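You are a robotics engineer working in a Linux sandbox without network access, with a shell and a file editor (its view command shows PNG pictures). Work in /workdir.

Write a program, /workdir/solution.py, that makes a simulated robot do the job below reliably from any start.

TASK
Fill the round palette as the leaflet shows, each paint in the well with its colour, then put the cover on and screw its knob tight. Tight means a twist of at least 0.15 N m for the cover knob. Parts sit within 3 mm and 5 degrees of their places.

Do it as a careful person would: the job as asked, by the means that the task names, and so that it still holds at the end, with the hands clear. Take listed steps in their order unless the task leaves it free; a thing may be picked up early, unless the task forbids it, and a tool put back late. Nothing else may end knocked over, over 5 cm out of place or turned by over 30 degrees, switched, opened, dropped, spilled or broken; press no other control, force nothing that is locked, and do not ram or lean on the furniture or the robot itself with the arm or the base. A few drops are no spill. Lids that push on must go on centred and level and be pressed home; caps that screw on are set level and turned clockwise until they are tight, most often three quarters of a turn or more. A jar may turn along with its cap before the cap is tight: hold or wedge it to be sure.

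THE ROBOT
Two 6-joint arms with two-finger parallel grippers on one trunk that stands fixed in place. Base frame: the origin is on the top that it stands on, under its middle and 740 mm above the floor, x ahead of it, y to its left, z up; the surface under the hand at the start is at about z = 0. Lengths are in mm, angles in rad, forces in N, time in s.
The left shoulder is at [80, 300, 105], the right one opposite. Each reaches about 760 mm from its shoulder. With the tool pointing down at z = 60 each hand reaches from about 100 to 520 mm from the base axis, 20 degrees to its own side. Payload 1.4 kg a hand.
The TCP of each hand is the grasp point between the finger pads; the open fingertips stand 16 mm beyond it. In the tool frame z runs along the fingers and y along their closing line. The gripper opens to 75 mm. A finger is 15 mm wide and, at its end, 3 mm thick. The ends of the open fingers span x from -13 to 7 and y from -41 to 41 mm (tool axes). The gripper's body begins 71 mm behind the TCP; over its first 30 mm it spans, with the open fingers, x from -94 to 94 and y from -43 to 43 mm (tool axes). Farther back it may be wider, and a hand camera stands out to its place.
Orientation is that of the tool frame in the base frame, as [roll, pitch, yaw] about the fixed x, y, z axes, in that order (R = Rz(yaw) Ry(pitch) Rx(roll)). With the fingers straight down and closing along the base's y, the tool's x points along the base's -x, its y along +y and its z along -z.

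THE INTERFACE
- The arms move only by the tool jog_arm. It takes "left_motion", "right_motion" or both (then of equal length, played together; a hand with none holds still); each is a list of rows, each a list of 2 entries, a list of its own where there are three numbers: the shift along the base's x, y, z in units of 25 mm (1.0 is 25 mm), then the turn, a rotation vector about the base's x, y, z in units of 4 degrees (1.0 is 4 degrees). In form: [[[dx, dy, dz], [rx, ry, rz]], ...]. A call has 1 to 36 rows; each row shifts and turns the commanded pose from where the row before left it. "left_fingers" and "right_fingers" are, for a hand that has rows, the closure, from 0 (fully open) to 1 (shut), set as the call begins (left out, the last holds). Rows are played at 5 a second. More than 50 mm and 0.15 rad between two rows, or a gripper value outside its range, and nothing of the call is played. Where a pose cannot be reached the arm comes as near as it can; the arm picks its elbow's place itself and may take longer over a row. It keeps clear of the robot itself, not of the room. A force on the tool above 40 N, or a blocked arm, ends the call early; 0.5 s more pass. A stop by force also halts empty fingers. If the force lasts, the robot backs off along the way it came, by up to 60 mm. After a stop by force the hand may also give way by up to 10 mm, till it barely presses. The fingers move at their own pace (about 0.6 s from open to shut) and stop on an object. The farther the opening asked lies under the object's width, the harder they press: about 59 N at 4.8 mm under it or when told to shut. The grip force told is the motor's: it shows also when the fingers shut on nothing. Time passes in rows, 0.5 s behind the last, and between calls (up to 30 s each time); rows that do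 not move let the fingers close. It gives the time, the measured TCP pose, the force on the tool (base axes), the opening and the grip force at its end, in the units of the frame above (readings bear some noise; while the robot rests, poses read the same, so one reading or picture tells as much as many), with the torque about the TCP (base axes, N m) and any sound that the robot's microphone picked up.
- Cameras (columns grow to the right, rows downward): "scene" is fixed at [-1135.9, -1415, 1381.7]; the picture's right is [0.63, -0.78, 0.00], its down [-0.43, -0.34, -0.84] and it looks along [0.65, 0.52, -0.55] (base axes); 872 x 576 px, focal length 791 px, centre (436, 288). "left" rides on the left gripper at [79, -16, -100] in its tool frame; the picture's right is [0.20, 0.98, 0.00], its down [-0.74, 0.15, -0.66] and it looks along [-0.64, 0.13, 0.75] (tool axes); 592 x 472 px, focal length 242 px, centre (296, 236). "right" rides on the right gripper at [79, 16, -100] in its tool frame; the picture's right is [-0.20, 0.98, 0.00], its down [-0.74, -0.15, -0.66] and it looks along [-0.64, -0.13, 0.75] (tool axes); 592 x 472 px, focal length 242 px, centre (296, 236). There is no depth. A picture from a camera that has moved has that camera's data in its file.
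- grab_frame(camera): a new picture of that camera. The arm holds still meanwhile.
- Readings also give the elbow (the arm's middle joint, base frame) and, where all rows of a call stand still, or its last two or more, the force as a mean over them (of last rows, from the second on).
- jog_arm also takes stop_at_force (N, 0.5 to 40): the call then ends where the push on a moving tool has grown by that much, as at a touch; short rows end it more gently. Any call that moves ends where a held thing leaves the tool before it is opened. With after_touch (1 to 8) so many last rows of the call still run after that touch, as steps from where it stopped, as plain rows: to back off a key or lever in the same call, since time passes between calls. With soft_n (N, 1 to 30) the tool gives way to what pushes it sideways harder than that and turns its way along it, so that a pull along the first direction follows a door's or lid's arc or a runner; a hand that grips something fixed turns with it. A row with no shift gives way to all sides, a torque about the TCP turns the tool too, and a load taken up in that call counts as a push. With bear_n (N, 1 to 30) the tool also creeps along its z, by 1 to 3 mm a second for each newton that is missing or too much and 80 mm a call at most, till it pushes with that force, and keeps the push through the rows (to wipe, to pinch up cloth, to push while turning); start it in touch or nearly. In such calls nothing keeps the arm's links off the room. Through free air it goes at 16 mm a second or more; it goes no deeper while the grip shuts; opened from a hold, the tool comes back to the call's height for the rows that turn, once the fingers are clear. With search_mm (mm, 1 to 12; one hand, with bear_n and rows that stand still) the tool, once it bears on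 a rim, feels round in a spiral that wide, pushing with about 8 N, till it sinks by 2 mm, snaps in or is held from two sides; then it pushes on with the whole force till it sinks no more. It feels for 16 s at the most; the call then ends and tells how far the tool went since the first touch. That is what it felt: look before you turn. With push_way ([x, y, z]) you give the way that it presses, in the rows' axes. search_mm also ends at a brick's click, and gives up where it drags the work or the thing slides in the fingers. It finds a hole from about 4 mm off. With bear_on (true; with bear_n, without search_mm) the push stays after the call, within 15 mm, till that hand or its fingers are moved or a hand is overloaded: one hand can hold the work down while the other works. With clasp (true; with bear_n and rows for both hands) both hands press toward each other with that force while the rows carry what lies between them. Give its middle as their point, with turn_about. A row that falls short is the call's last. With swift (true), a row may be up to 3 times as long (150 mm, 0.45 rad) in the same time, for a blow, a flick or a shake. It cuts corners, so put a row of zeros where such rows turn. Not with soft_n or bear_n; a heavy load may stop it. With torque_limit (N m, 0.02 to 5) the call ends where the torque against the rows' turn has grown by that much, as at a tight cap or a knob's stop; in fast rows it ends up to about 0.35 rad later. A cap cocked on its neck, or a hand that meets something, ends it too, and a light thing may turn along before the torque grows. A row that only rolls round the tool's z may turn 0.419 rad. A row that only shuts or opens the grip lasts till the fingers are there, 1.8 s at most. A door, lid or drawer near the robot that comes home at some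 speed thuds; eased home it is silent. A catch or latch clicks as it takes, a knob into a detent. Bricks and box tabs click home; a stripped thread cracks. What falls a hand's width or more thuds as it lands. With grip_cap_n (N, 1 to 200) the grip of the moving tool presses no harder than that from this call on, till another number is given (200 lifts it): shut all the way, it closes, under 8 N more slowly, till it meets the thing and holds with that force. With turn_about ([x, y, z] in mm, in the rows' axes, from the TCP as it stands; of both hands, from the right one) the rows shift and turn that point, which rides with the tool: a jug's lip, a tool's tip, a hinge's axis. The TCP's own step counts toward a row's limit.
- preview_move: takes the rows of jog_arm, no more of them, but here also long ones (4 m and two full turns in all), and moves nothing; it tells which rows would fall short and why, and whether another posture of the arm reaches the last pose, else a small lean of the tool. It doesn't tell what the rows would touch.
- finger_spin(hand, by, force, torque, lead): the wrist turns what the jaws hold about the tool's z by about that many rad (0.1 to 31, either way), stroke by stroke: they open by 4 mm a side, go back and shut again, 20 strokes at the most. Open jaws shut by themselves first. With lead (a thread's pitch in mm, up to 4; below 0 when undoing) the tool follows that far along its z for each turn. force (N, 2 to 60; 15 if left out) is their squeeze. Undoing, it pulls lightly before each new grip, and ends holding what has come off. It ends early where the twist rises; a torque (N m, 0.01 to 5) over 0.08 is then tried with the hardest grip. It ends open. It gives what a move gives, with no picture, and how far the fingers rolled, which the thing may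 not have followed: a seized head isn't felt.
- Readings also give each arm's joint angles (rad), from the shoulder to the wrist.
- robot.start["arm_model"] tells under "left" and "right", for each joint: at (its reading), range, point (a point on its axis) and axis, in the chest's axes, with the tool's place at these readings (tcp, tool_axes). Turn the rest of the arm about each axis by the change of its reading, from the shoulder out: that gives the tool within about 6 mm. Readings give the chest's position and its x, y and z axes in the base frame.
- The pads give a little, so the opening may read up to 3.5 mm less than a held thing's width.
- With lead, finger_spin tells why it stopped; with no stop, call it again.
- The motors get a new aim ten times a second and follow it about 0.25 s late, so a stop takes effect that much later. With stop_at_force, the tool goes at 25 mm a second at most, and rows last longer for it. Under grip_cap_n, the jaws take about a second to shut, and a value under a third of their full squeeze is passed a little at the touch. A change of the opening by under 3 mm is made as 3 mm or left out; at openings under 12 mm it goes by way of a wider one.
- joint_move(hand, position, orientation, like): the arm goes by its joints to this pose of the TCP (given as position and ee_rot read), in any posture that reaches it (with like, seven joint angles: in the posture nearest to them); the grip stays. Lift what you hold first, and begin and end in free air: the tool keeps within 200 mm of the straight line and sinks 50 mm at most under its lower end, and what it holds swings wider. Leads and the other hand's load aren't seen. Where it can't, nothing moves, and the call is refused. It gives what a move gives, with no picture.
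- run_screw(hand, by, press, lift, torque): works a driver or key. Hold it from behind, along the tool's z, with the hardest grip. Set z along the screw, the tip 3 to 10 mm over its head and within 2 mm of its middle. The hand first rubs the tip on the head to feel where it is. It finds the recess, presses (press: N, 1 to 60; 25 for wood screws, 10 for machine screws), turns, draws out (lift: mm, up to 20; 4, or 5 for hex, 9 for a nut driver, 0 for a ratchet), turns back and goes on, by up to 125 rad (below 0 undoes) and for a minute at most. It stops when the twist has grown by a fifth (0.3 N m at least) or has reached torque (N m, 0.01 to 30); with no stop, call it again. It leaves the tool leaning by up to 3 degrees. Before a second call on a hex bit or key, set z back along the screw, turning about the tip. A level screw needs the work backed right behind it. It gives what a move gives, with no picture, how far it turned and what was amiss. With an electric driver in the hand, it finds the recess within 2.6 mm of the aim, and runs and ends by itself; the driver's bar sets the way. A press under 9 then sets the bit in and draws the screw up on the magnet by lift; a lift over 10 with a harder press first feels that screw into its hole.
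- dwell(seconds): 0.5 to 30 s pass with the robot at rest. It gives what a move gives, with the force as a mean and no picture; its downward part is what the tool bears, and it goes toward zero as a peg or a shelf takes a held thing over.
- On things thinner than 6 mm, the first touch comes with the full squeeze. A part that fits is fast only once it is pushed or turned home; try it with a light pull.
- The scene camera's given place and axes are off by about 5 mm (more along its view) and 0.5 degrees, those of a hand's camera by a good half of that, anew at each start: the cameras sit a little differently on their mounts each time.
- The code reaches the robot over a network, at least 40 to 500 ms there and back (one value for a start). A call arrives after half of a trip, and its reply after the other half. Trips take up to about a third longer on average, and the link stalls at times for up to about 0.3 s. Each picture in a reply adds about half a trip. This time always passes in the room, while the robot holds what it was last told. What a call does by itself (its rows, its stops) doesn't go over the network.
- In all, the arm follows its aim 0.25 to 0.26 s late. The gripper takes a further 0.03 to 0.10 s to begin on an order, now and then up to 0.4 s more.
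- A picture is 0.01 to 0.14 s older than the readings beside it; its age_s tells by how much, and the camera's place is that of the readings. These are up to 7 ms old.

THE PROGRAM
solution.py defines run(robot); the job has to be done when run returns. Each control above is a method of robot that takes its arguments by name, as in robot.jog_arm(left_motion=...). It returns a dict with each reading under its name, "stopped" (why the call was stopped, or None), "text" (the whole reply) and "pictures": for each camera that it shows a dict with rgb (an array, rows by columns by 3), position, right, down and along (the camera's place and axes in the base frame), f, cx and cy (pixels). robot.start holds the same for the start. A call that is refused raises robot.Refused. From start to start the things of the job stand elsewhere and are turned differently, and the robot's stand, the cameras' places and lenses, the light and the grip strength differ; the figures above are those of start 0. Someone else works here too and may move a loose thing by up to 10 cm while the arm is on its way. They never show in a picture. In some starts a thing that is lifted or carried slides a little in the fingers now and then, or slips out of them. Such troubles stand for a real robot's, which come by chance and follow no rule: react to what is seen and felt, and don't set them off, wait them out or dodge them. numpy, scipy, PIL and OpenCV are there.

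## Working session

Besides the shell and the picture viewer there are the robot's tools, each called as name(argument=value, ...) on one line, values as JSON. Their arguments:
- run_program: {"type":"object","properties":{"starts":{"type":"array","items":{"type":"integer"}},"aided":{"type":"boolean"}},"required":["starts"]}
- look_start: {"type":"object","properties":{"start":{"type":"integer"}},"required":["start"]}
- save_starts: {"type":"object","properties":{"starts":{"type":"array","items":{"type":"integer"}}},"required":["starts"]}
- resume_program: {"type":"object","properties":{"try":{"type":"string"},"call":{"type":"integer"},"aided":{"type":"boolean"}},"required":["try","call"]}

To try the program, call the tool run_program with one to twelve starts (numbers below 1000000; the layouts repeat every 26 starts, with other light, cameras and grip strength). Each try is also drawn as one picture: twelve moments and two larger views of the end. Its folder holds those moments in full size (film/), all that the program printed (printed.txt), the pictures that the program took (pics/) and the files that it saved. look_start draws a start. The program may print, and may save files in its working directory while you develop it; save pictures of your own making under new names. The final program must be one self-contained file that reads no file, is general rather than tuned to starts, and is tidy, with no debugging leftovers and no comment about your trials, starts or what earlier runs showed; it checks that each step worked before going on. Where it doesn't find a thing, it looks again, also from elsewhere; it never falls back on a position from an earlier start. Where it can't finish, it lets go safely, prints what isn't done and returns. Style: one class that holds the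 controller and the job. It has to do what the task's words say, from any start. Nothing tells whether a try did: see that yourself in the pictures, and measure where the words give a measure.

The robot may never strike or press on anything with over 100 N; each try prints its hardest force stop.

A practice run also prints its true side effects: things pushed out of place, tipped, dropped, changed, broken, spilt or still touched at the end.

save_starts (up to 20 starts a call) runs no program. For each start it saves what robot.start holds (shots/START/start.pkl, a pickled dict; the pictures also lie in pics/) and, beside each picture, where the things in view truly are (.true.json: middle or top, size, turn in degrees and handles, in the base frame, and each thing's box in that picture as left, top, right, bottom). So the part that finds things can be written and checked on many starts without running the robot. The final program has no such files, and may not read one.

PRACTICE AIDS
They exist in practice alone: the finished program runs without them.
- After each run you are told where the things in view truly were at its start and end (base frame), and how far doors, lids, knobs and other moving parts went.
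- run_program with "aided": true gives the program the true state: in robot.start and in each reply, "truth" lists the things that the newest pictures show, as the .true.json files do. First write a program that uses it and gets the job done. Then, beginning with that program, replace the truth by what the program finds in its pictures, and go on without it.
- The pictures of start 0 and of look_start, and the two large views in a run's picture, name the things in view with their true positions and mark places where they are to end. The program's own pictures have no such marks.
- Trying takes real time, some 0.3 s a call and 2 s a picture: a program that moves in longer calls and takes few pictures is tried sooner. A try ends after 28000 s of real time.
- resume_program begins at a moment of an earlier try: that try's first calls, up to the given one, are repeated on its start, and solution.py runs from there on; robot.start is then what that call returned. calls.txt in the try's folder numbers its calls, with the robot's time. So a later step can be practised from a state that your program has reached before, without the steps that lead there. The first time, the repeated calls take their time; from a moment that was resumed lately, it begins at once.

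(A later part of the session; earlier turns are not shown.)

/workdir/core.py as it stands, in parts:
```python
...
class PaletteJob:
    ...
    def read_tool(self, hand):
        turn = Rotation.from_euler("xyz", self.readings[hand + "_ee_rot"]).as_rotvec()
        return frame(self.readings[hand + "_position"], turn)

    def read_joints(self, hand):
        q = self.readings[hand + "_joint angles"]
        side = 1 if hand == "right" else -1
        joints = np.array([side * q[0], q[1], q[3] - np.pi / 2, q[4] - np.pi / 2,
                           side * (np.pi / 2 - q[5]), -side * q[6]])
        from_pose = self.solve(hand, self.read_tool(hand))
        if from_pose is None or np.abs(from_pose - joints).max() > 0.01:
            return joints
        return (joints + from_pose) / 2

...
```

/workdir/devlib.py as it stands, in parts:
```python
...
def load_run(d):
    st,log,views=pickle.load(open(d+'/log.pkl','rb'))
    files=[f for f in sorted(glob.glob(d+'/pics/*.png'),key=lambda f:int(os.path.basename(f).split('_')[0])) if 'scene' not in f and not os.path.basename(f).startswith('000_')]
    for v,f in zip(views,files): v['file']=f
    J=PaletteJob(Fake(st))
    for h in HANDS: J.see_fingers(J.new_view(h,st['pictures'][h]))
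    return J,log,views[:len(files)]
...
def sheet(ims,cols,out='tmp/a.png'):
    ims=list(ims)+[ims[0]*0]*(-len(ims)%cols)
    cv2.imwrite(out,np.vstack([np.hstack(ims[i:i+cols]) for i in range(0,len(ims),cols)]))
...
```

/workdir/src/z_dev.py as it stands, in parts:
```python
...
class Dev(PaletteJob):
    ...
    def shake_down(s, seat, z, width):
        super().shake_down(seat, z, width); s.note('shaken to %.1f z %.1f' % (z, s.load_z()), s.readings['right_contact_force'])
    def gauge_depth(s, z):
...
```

View /workdir/tmp/a.png

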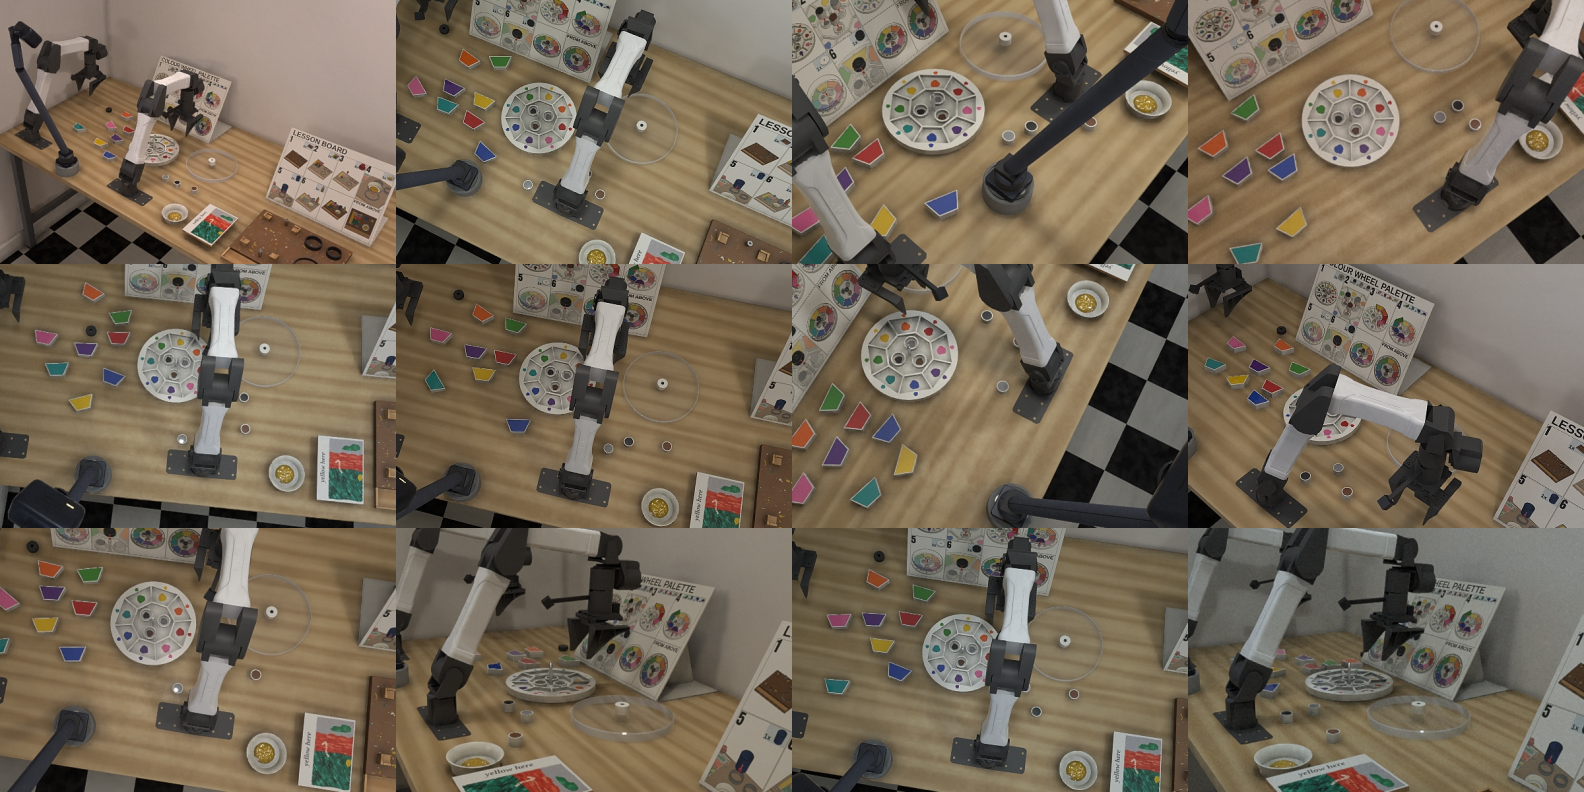

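```bash
cd /workdir && cat > dev33.py <<'E'
import sys
from devlib import *
d='runs/'+sys.argv[1]; lo,hi=int(sys.argv[2]),int(sys.argv[3])
J,log,views=load_run(d); ims=[]
for v in views:
    if lo<=v['n']<=hi:
        im=np.array(Image.open(v['file']).convert('RGB'))[::-1,::-1,::-1].copy()
        cv2.putText(im,f"{v['n']} {v['hand']}",(5,20),0,.7,(0,255,255),2); ims.append(im)
cols=3 if len(ims)<=9 else 4
if len(ims)>9: ims=[cv2.resize(i,None,fx=.7,fy=.7,interpolation=cv2.INTER_AREA) for i in ims]
sheet(ims,cols)
for n,name,kw,r in log:
    if lo<=n<=hi and name=='jog_arm':
        h='left' if 'left_motion' in kw else 'right'
        print(n,h,len(kw[h+'_motion']),r[h+'_position'],r[h+'_contact_force'],np.round(r[h+'_joint angles'],2),r['stopped'], [l for l in r['text'].split('\n') if 'reach' in l or 'short' in l])
E
python3 dev33.py 015_start8 199 216
```

```text
200 right 8 [260.8, -345.1, 125.3] [0.1, 0.6, -2.2] [-0.21 -0.1   0.    1.92  1.31  1.58  0.  ] None []
201 left 14 [402.4, 221.3, 74.4] [-1.1, 0.7, 3.3] [ 0.31  0.42  0.    1.52  1.23  1.53 -1.07] None []
203 left 11 [398.3, 219.1, 53.6] [-1.8, 0.5, 4.6] [ 0.32  0.43  0.    1.58  1.17  1.52 -1.08] None []
205 left 15 [398.9, 217.5, 47.1] [-6.9, 1.9, 11.8] [ 0.32  0.42  0.    1.62  1.12  1.51 -1.09] None []
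207 left 14 [397.5, 217.7, 46.0] [-10.6, 3.6, 16.8] [ 0.32  0.42  0.    1.62  1.13  1.51 -1.09] None []
209 left 14 [396.8, 218.1, 42.1] [-12.8, 4.2, 21.4] [ 0.32  0.44  0.    1.62  1.13  1.51 -1.1 ] None []
211 left 3 [401.8, 224.5, 32.6] [-2.8, -1.2, 16.8] [ 0.32  0.47  0.    1.62  1.1   1.56 -1.07] None []
213 left 7 [404.7, 229.3, 64.4] [-2.3, -0.2, -1.4] [ 0.32  0.49  0.    1.47  1.27  1.58 -1.04] None []
214 left 3 [388.6, 227.2, 70.4] [-4.1, -0.4, 1.1] [ 0.33  0.48  0.    1.47  1.34  1.57 -1.06] None []
216 left 4 [390.6, 235.1, 58.0] [-12.0, 0.6, 14.8] [ 0.3   0.5   0.    1.49  1.32  1.54 -1.11] None []
```

View /workdir/tmp/a.png

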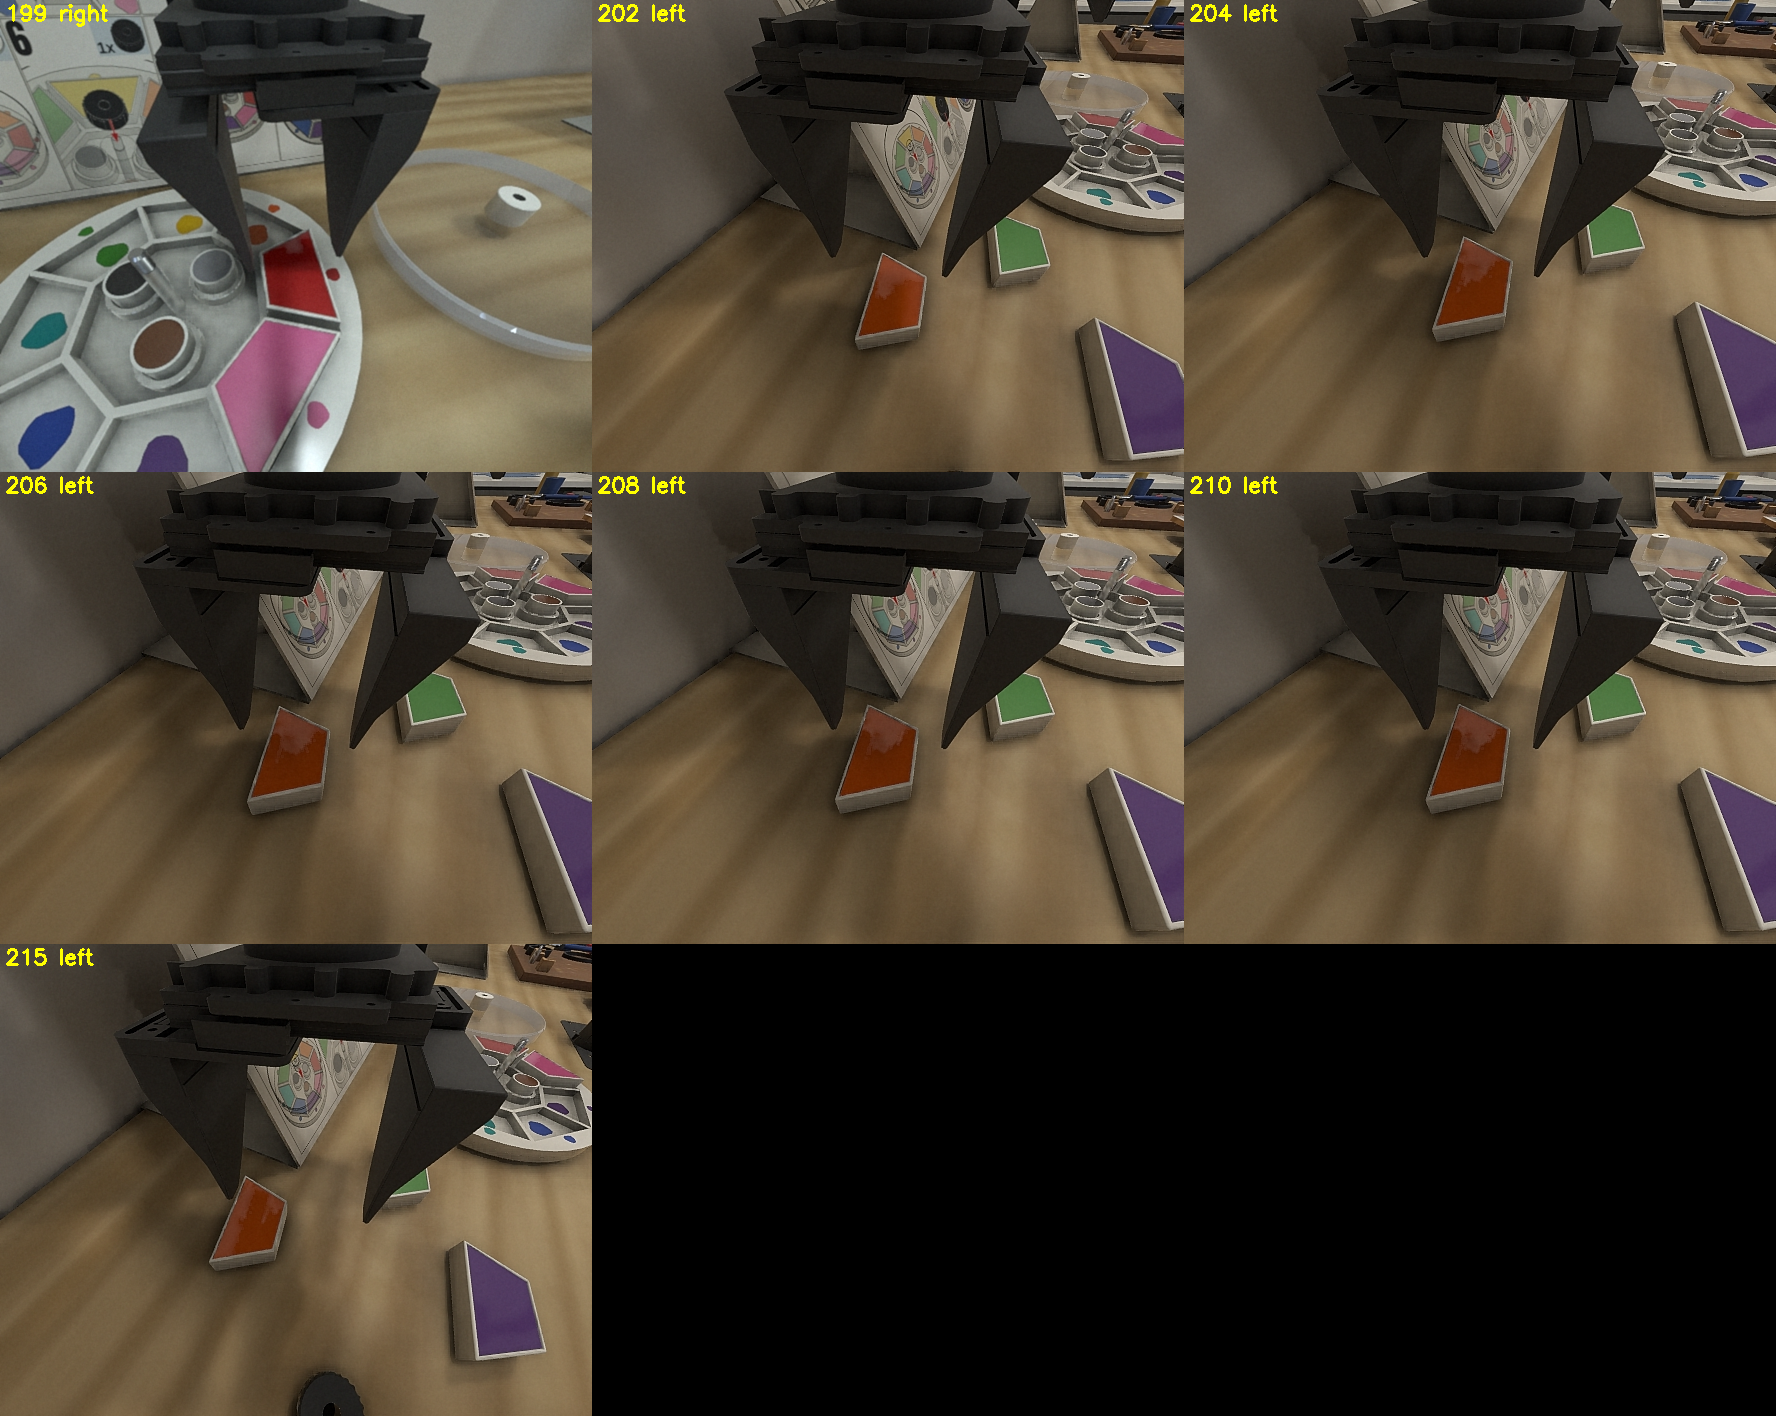

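```bash
cd /workdir && awk -F'[][ ]' '$2>=49 && $2<=120' runs/015_start4/notes.txt | cut -c1-200; python3 dev33.py 015_start4 56 94 | cut -c1-330
```

```text
[49 t=84] plan grey right [ 0.   0.  25.5] yaw 0.0 lean 0.0 at [ 193.37 -248.67    0.  ] yaw -0.7 lean 0.0 0.4s
[56 t=88] plan grey right [ 0.   0.  25.5] yaw -45.0 lean 0.0 at [ 163.43 -315.14    0.  ] yaw 1.1 lean 0.0 0.7s
[59 t=97] settle rot [0.03 0.47 0.08] pos [-1.27  1.35  1.59]
[61 t=98] !! recover grey ([164.0, -328.0, 10.0], -67.0, 0)
[65 t=104] !! recovered [ 155.34 -329.45    0.  ] yaw 3.3 lean 0.0 ([164.0, -328.0, 10.0], -67.0, 0)
[71 t=104] plan grey right [ 0.   0.  25.5] yaw -60.0 lean 0.0 at [ 155.34 -329.45    0.  ] yaw 3.3 lean 0.0 0.8s
[74 t=111] settle rot [0.24 0.   0.26] pos [-1.78  1.6  -3.24]
[76 t=115] settle rot [ 0.15  0.42 -0.18] pos [-1.63 -0.27 -1.76]
[78 t=119] settle rot [-0.23 -0.04 -0.21] pos [ 0.38  0.2  -0.66]
[95 t=136] plan grey right [ 0.   0.  25.5] yaw -60.0 lean 0.0 at [ 155.83 -329.58    0.  ] yaw -0.1 lean 0.0 0.8s
[98 t=143] settle rot [ 0.04 -0.22  0.17] pos [ 1.74 -0.49  0.26]
[100 t=148] settle rot [0.15 0.09 0.05] pos [-1.6   0.22 -0.29]
[117 t=164] plan grey right [ 0.   0.  25.5] yaw -60.0 lean 0.0 at [ 156.42 -329.13    0.  ] yaw 0.2 lean 0.0 0.9s
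[120 t=172] settle rot [ 0.01  0.04 -0.38] pos [ 0.34 -0.02 -0.28]
57 right 7 [170.1, -316.9, 65.7] [1.6, 1.8, 1.1] [-0.29 -0.49  0.    2.42  1.19  1.59  0.41] None []
59 right 11 [160.9, -333.0, 48.3] [-0.4, -0.6, -0.8] [-0.41 -0.48  0.    2.49  1.12  1.59  0.3 ] None []
61 right 15 [163.6, -334.2, 36.4] [0.1, 0.1, 1.4] [-0.41 -0.47  0.    2.53  1.06  1.59  0.3 ] None ["right hand out of reach, approached as far as the arm can: row 2 (row 2: the arm would meet the robot's body; short by 6.0 mm and 0.0 rad)"]
63 right 7 [161.8, -333.6, 103.7] [0.7, 0.3, -1.1] [-0.41 -0.5   0.    2.28  1.35  1.59  0.3 ] None []
64 right 3 [161.1, -334.1, 104.7] [-0.1, 0.9, -2.0] [-0.42 -0.5   0.    2.28  1.35  1.59  0.3 ] None []
72 right 2 [158.3, -334.7, 61.2] [0.7, -0.2, 2.2] [-0.49 -0.52  0.    2.46  1.19  1.59  0.44] None []
74 right 11 [159.2, -332.4, 43.4] [-1.0, 1.9, 0.1] [-0.48 -0.5   0.    2.52  1.11  1.58  0.46] None []
76 right 15 [159.0, -334.1, 24.8] [-0.2, 0.2, 0.0] [-0.49 -0.47  0.    2.58  1.02  1.59  0.46] None []
78 right 14 [161.2, -333.9, 26.1] [0.0, -0.7, 0.4] [-0.48 -0.48  0.    2.58  1.02  1.59  0.47] None []
80 right 12 [299.2, -187.3, 128.0] [-3.0, -1.5, -1.7] [ 0.45  0.11  0.    1.69  1.31  1.58 -0.03] None []
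82 right 7 [256.1, -392.3, 127.6] [3.7, -0.2, 1.6] [-0.42 -0.06  0.    1.87  1.31  1.59 -0.04] None []
84 right 8 [225.4, -138.6, 130.9] [2.1, 1.6, 0.8] [ 0.64 -0.08  0.    1.87  1.32  1.58  0.84] None []
86 right 7 [178.4, -160.3, 132.0] [1.1, 0.7, 0.0] [ 0.64 -0.41  0.    2.12  1.4   1.58  1.7 ] None []
88 right 9 [253.7, -413.0, 178.7] [-0.2, 2.0, -1.1] [-0.66 -0.31  0.    1.87  1.3   1.59  0.85] None []
```

View /workdir/tmp/a.png

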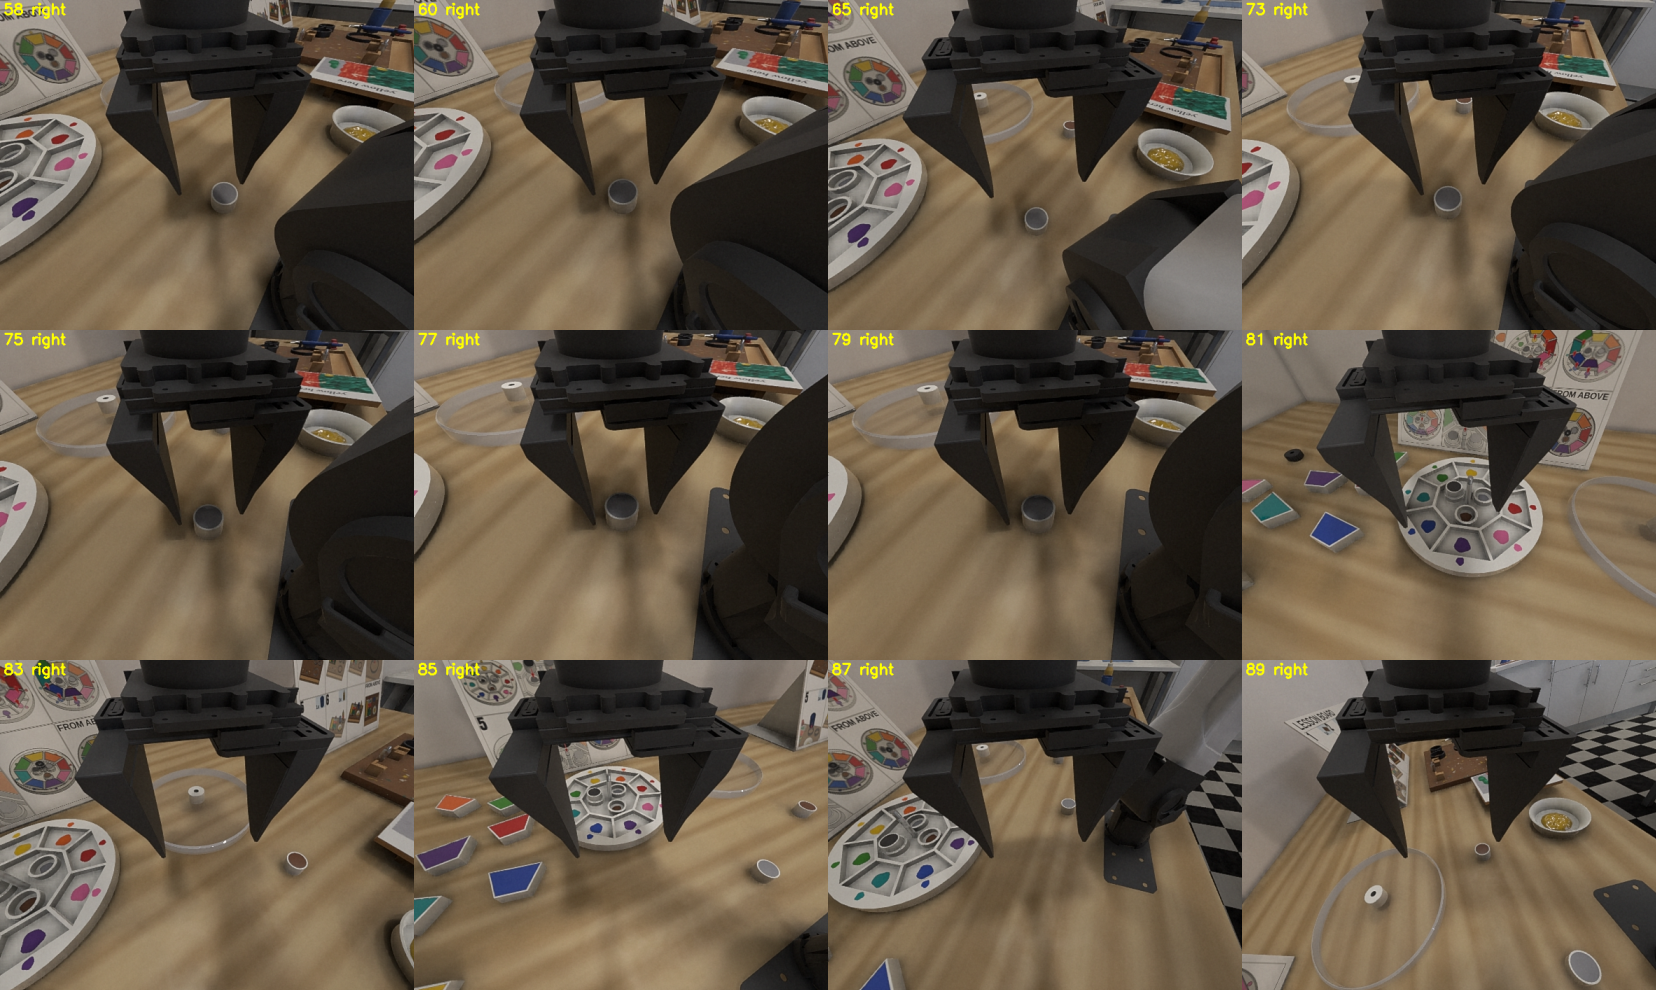

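```bash
cd /workdir && python3 dev33.py 015_start13 44 86 | cut -c1-330; ls runs/015_start13/film
```

```text
45 right 9 [118.9, -229.5, 66.7] [1.0, 0.8, 1.7] [ 0.65 -0.58  0.    2.47  1.24  1.54  0.34] None []
47 right 7 [294.6, -181.8, 127.8] [-3.7, -1.0, -2.5] [ 0.45  0.09  0.    1.71  1.3   1.54 -0.01] None []
49 right 7 [260.4, -386.9, 130.2] [3.5, -0.7, 0.2] [-0.42 -0.07  0.    1.87  1.31  1.55 -0.02] None []
51 right 8 [228.1, -136.3, 131.6] [0.9, -0.4, 0.7] [ 0.61 -0.08  0.    1.87  1.31  1.54  0.85] None []
53 right 7 [177.1, -157.8, 134.9] [1.2, 1.2, 1.0] [ 0.61 -0.42  0.    2.13  1.4   1.54  1.72] None []
55 right 9 [251.5, -409.1, 178.8] [0.1, 0.4, -1.1] [-0.69 -0.33  0.    1.89  1.3   1.54  0.86] None []
57 right 11 [360.2, -348.4, 175.6] [-1.7, -0.1, -0.9] [-0.17  0.04  0.    1.57  1.24  1.54 -0.01] None []
59 right 28 [82.7, -127.3, 127.5] [1.5, -1.6, -1.4] [ 1.66 -0.43  0.    2.15  1.42  1.54 -1.76] None []
61 right 15 [416.4, -303.5, 189.1] [-3.4, -0.6, -2.1] [ 0.1   0.04  0.    1.57  1.25  1.55 -1.76] None []
63 right 6 [371.1, -483.9, 140.2] [0.5, 0.7, 1.0] [-0.42  0.04  0.    1.76  1.05  1.55 -1.76] None []
65 right 31 [66.5, -490.5, 182.5] [-0.1, -1.2, 1.0] [-1.73 -0.46  0.    1.95  1.34  1.54  0.85] None []
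67 right 19 [253.1, -346.2, 124.0] [-1.1, -1.0, 0.8] [-0.26 -0.12  0.    1.94  1.31  1.54 -0.01] None []
68 left 8 [265.3, 163.1, 166.8] [1.5, 0.2, 0.7] [ 0.59 -0.12  0.    1.76  1.28  1.57 -0.  ] None []
70 left 14 [323.0, 70.9, 182.1] [-1.7, 1.5, -1.6] [0.59 0.05 0.   1.58 1.27 1.57 1.74] None []
72 left 26 [367.7, 239.2, 129.6] [-1.7, 0.0, -0.4] [ 0.34  0.11  0.    1.69  1.33  1.57 -1.74] None []
74 left 5 [289.8, 102.9, 134.6] [1.4, -1.8, 1.7] [ 0.85 -0.15  0.    1.96  1.09  1.57 -1.75] None []
76 left 6 [135.6, 92.4, 173.7] [0.9, 2.0, -2.4] [ 1.38 -0.31  0.    1.9   1.3   1.57 -0.89] None []
78 left 24 [327.0, 248.0, 126.9] [-2.2, 0.9, -2.0] [0.08 0.1  0.   1.71 1.33 1.58 0.86] None []
80 left 4 [371.5, 327.0, 169.2] [-0.8, -0.1, -2.4] [-0.19  0.07  0.    1.58  1.27  1.58  0.86] None []
82 left 20 [353.9, 359.0, 173.0] [0.4, -0.9, 0.2] [-0.37 -0.04  0.    1.7   1.23  1.5   1.06] stopped in row 7 (left hand): the arm was blocked (forearm on something outside); the commanded pose is now the measured one []
84 left 1 [349.6, 358.4, 178.5] [-1.1, -2.2, -2.9] [-0.37 -0.04  0.    1.68  1.27  1.5   1.06] None []
85 left 3 [349.5, 358.4, 178.6] [-0.8, -1.5, -1.0] [-0.37 -0.04  0.    1.68  1.27  1.5   1.06] None []
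00_0s.png
01_11s.png
02_34s.png
03_47s.png
04_61s.png
05_77s.png
06_89s.png
07_110s.png
08_128s.png
09_146s.png
10_171s.png
11_189s.png
```

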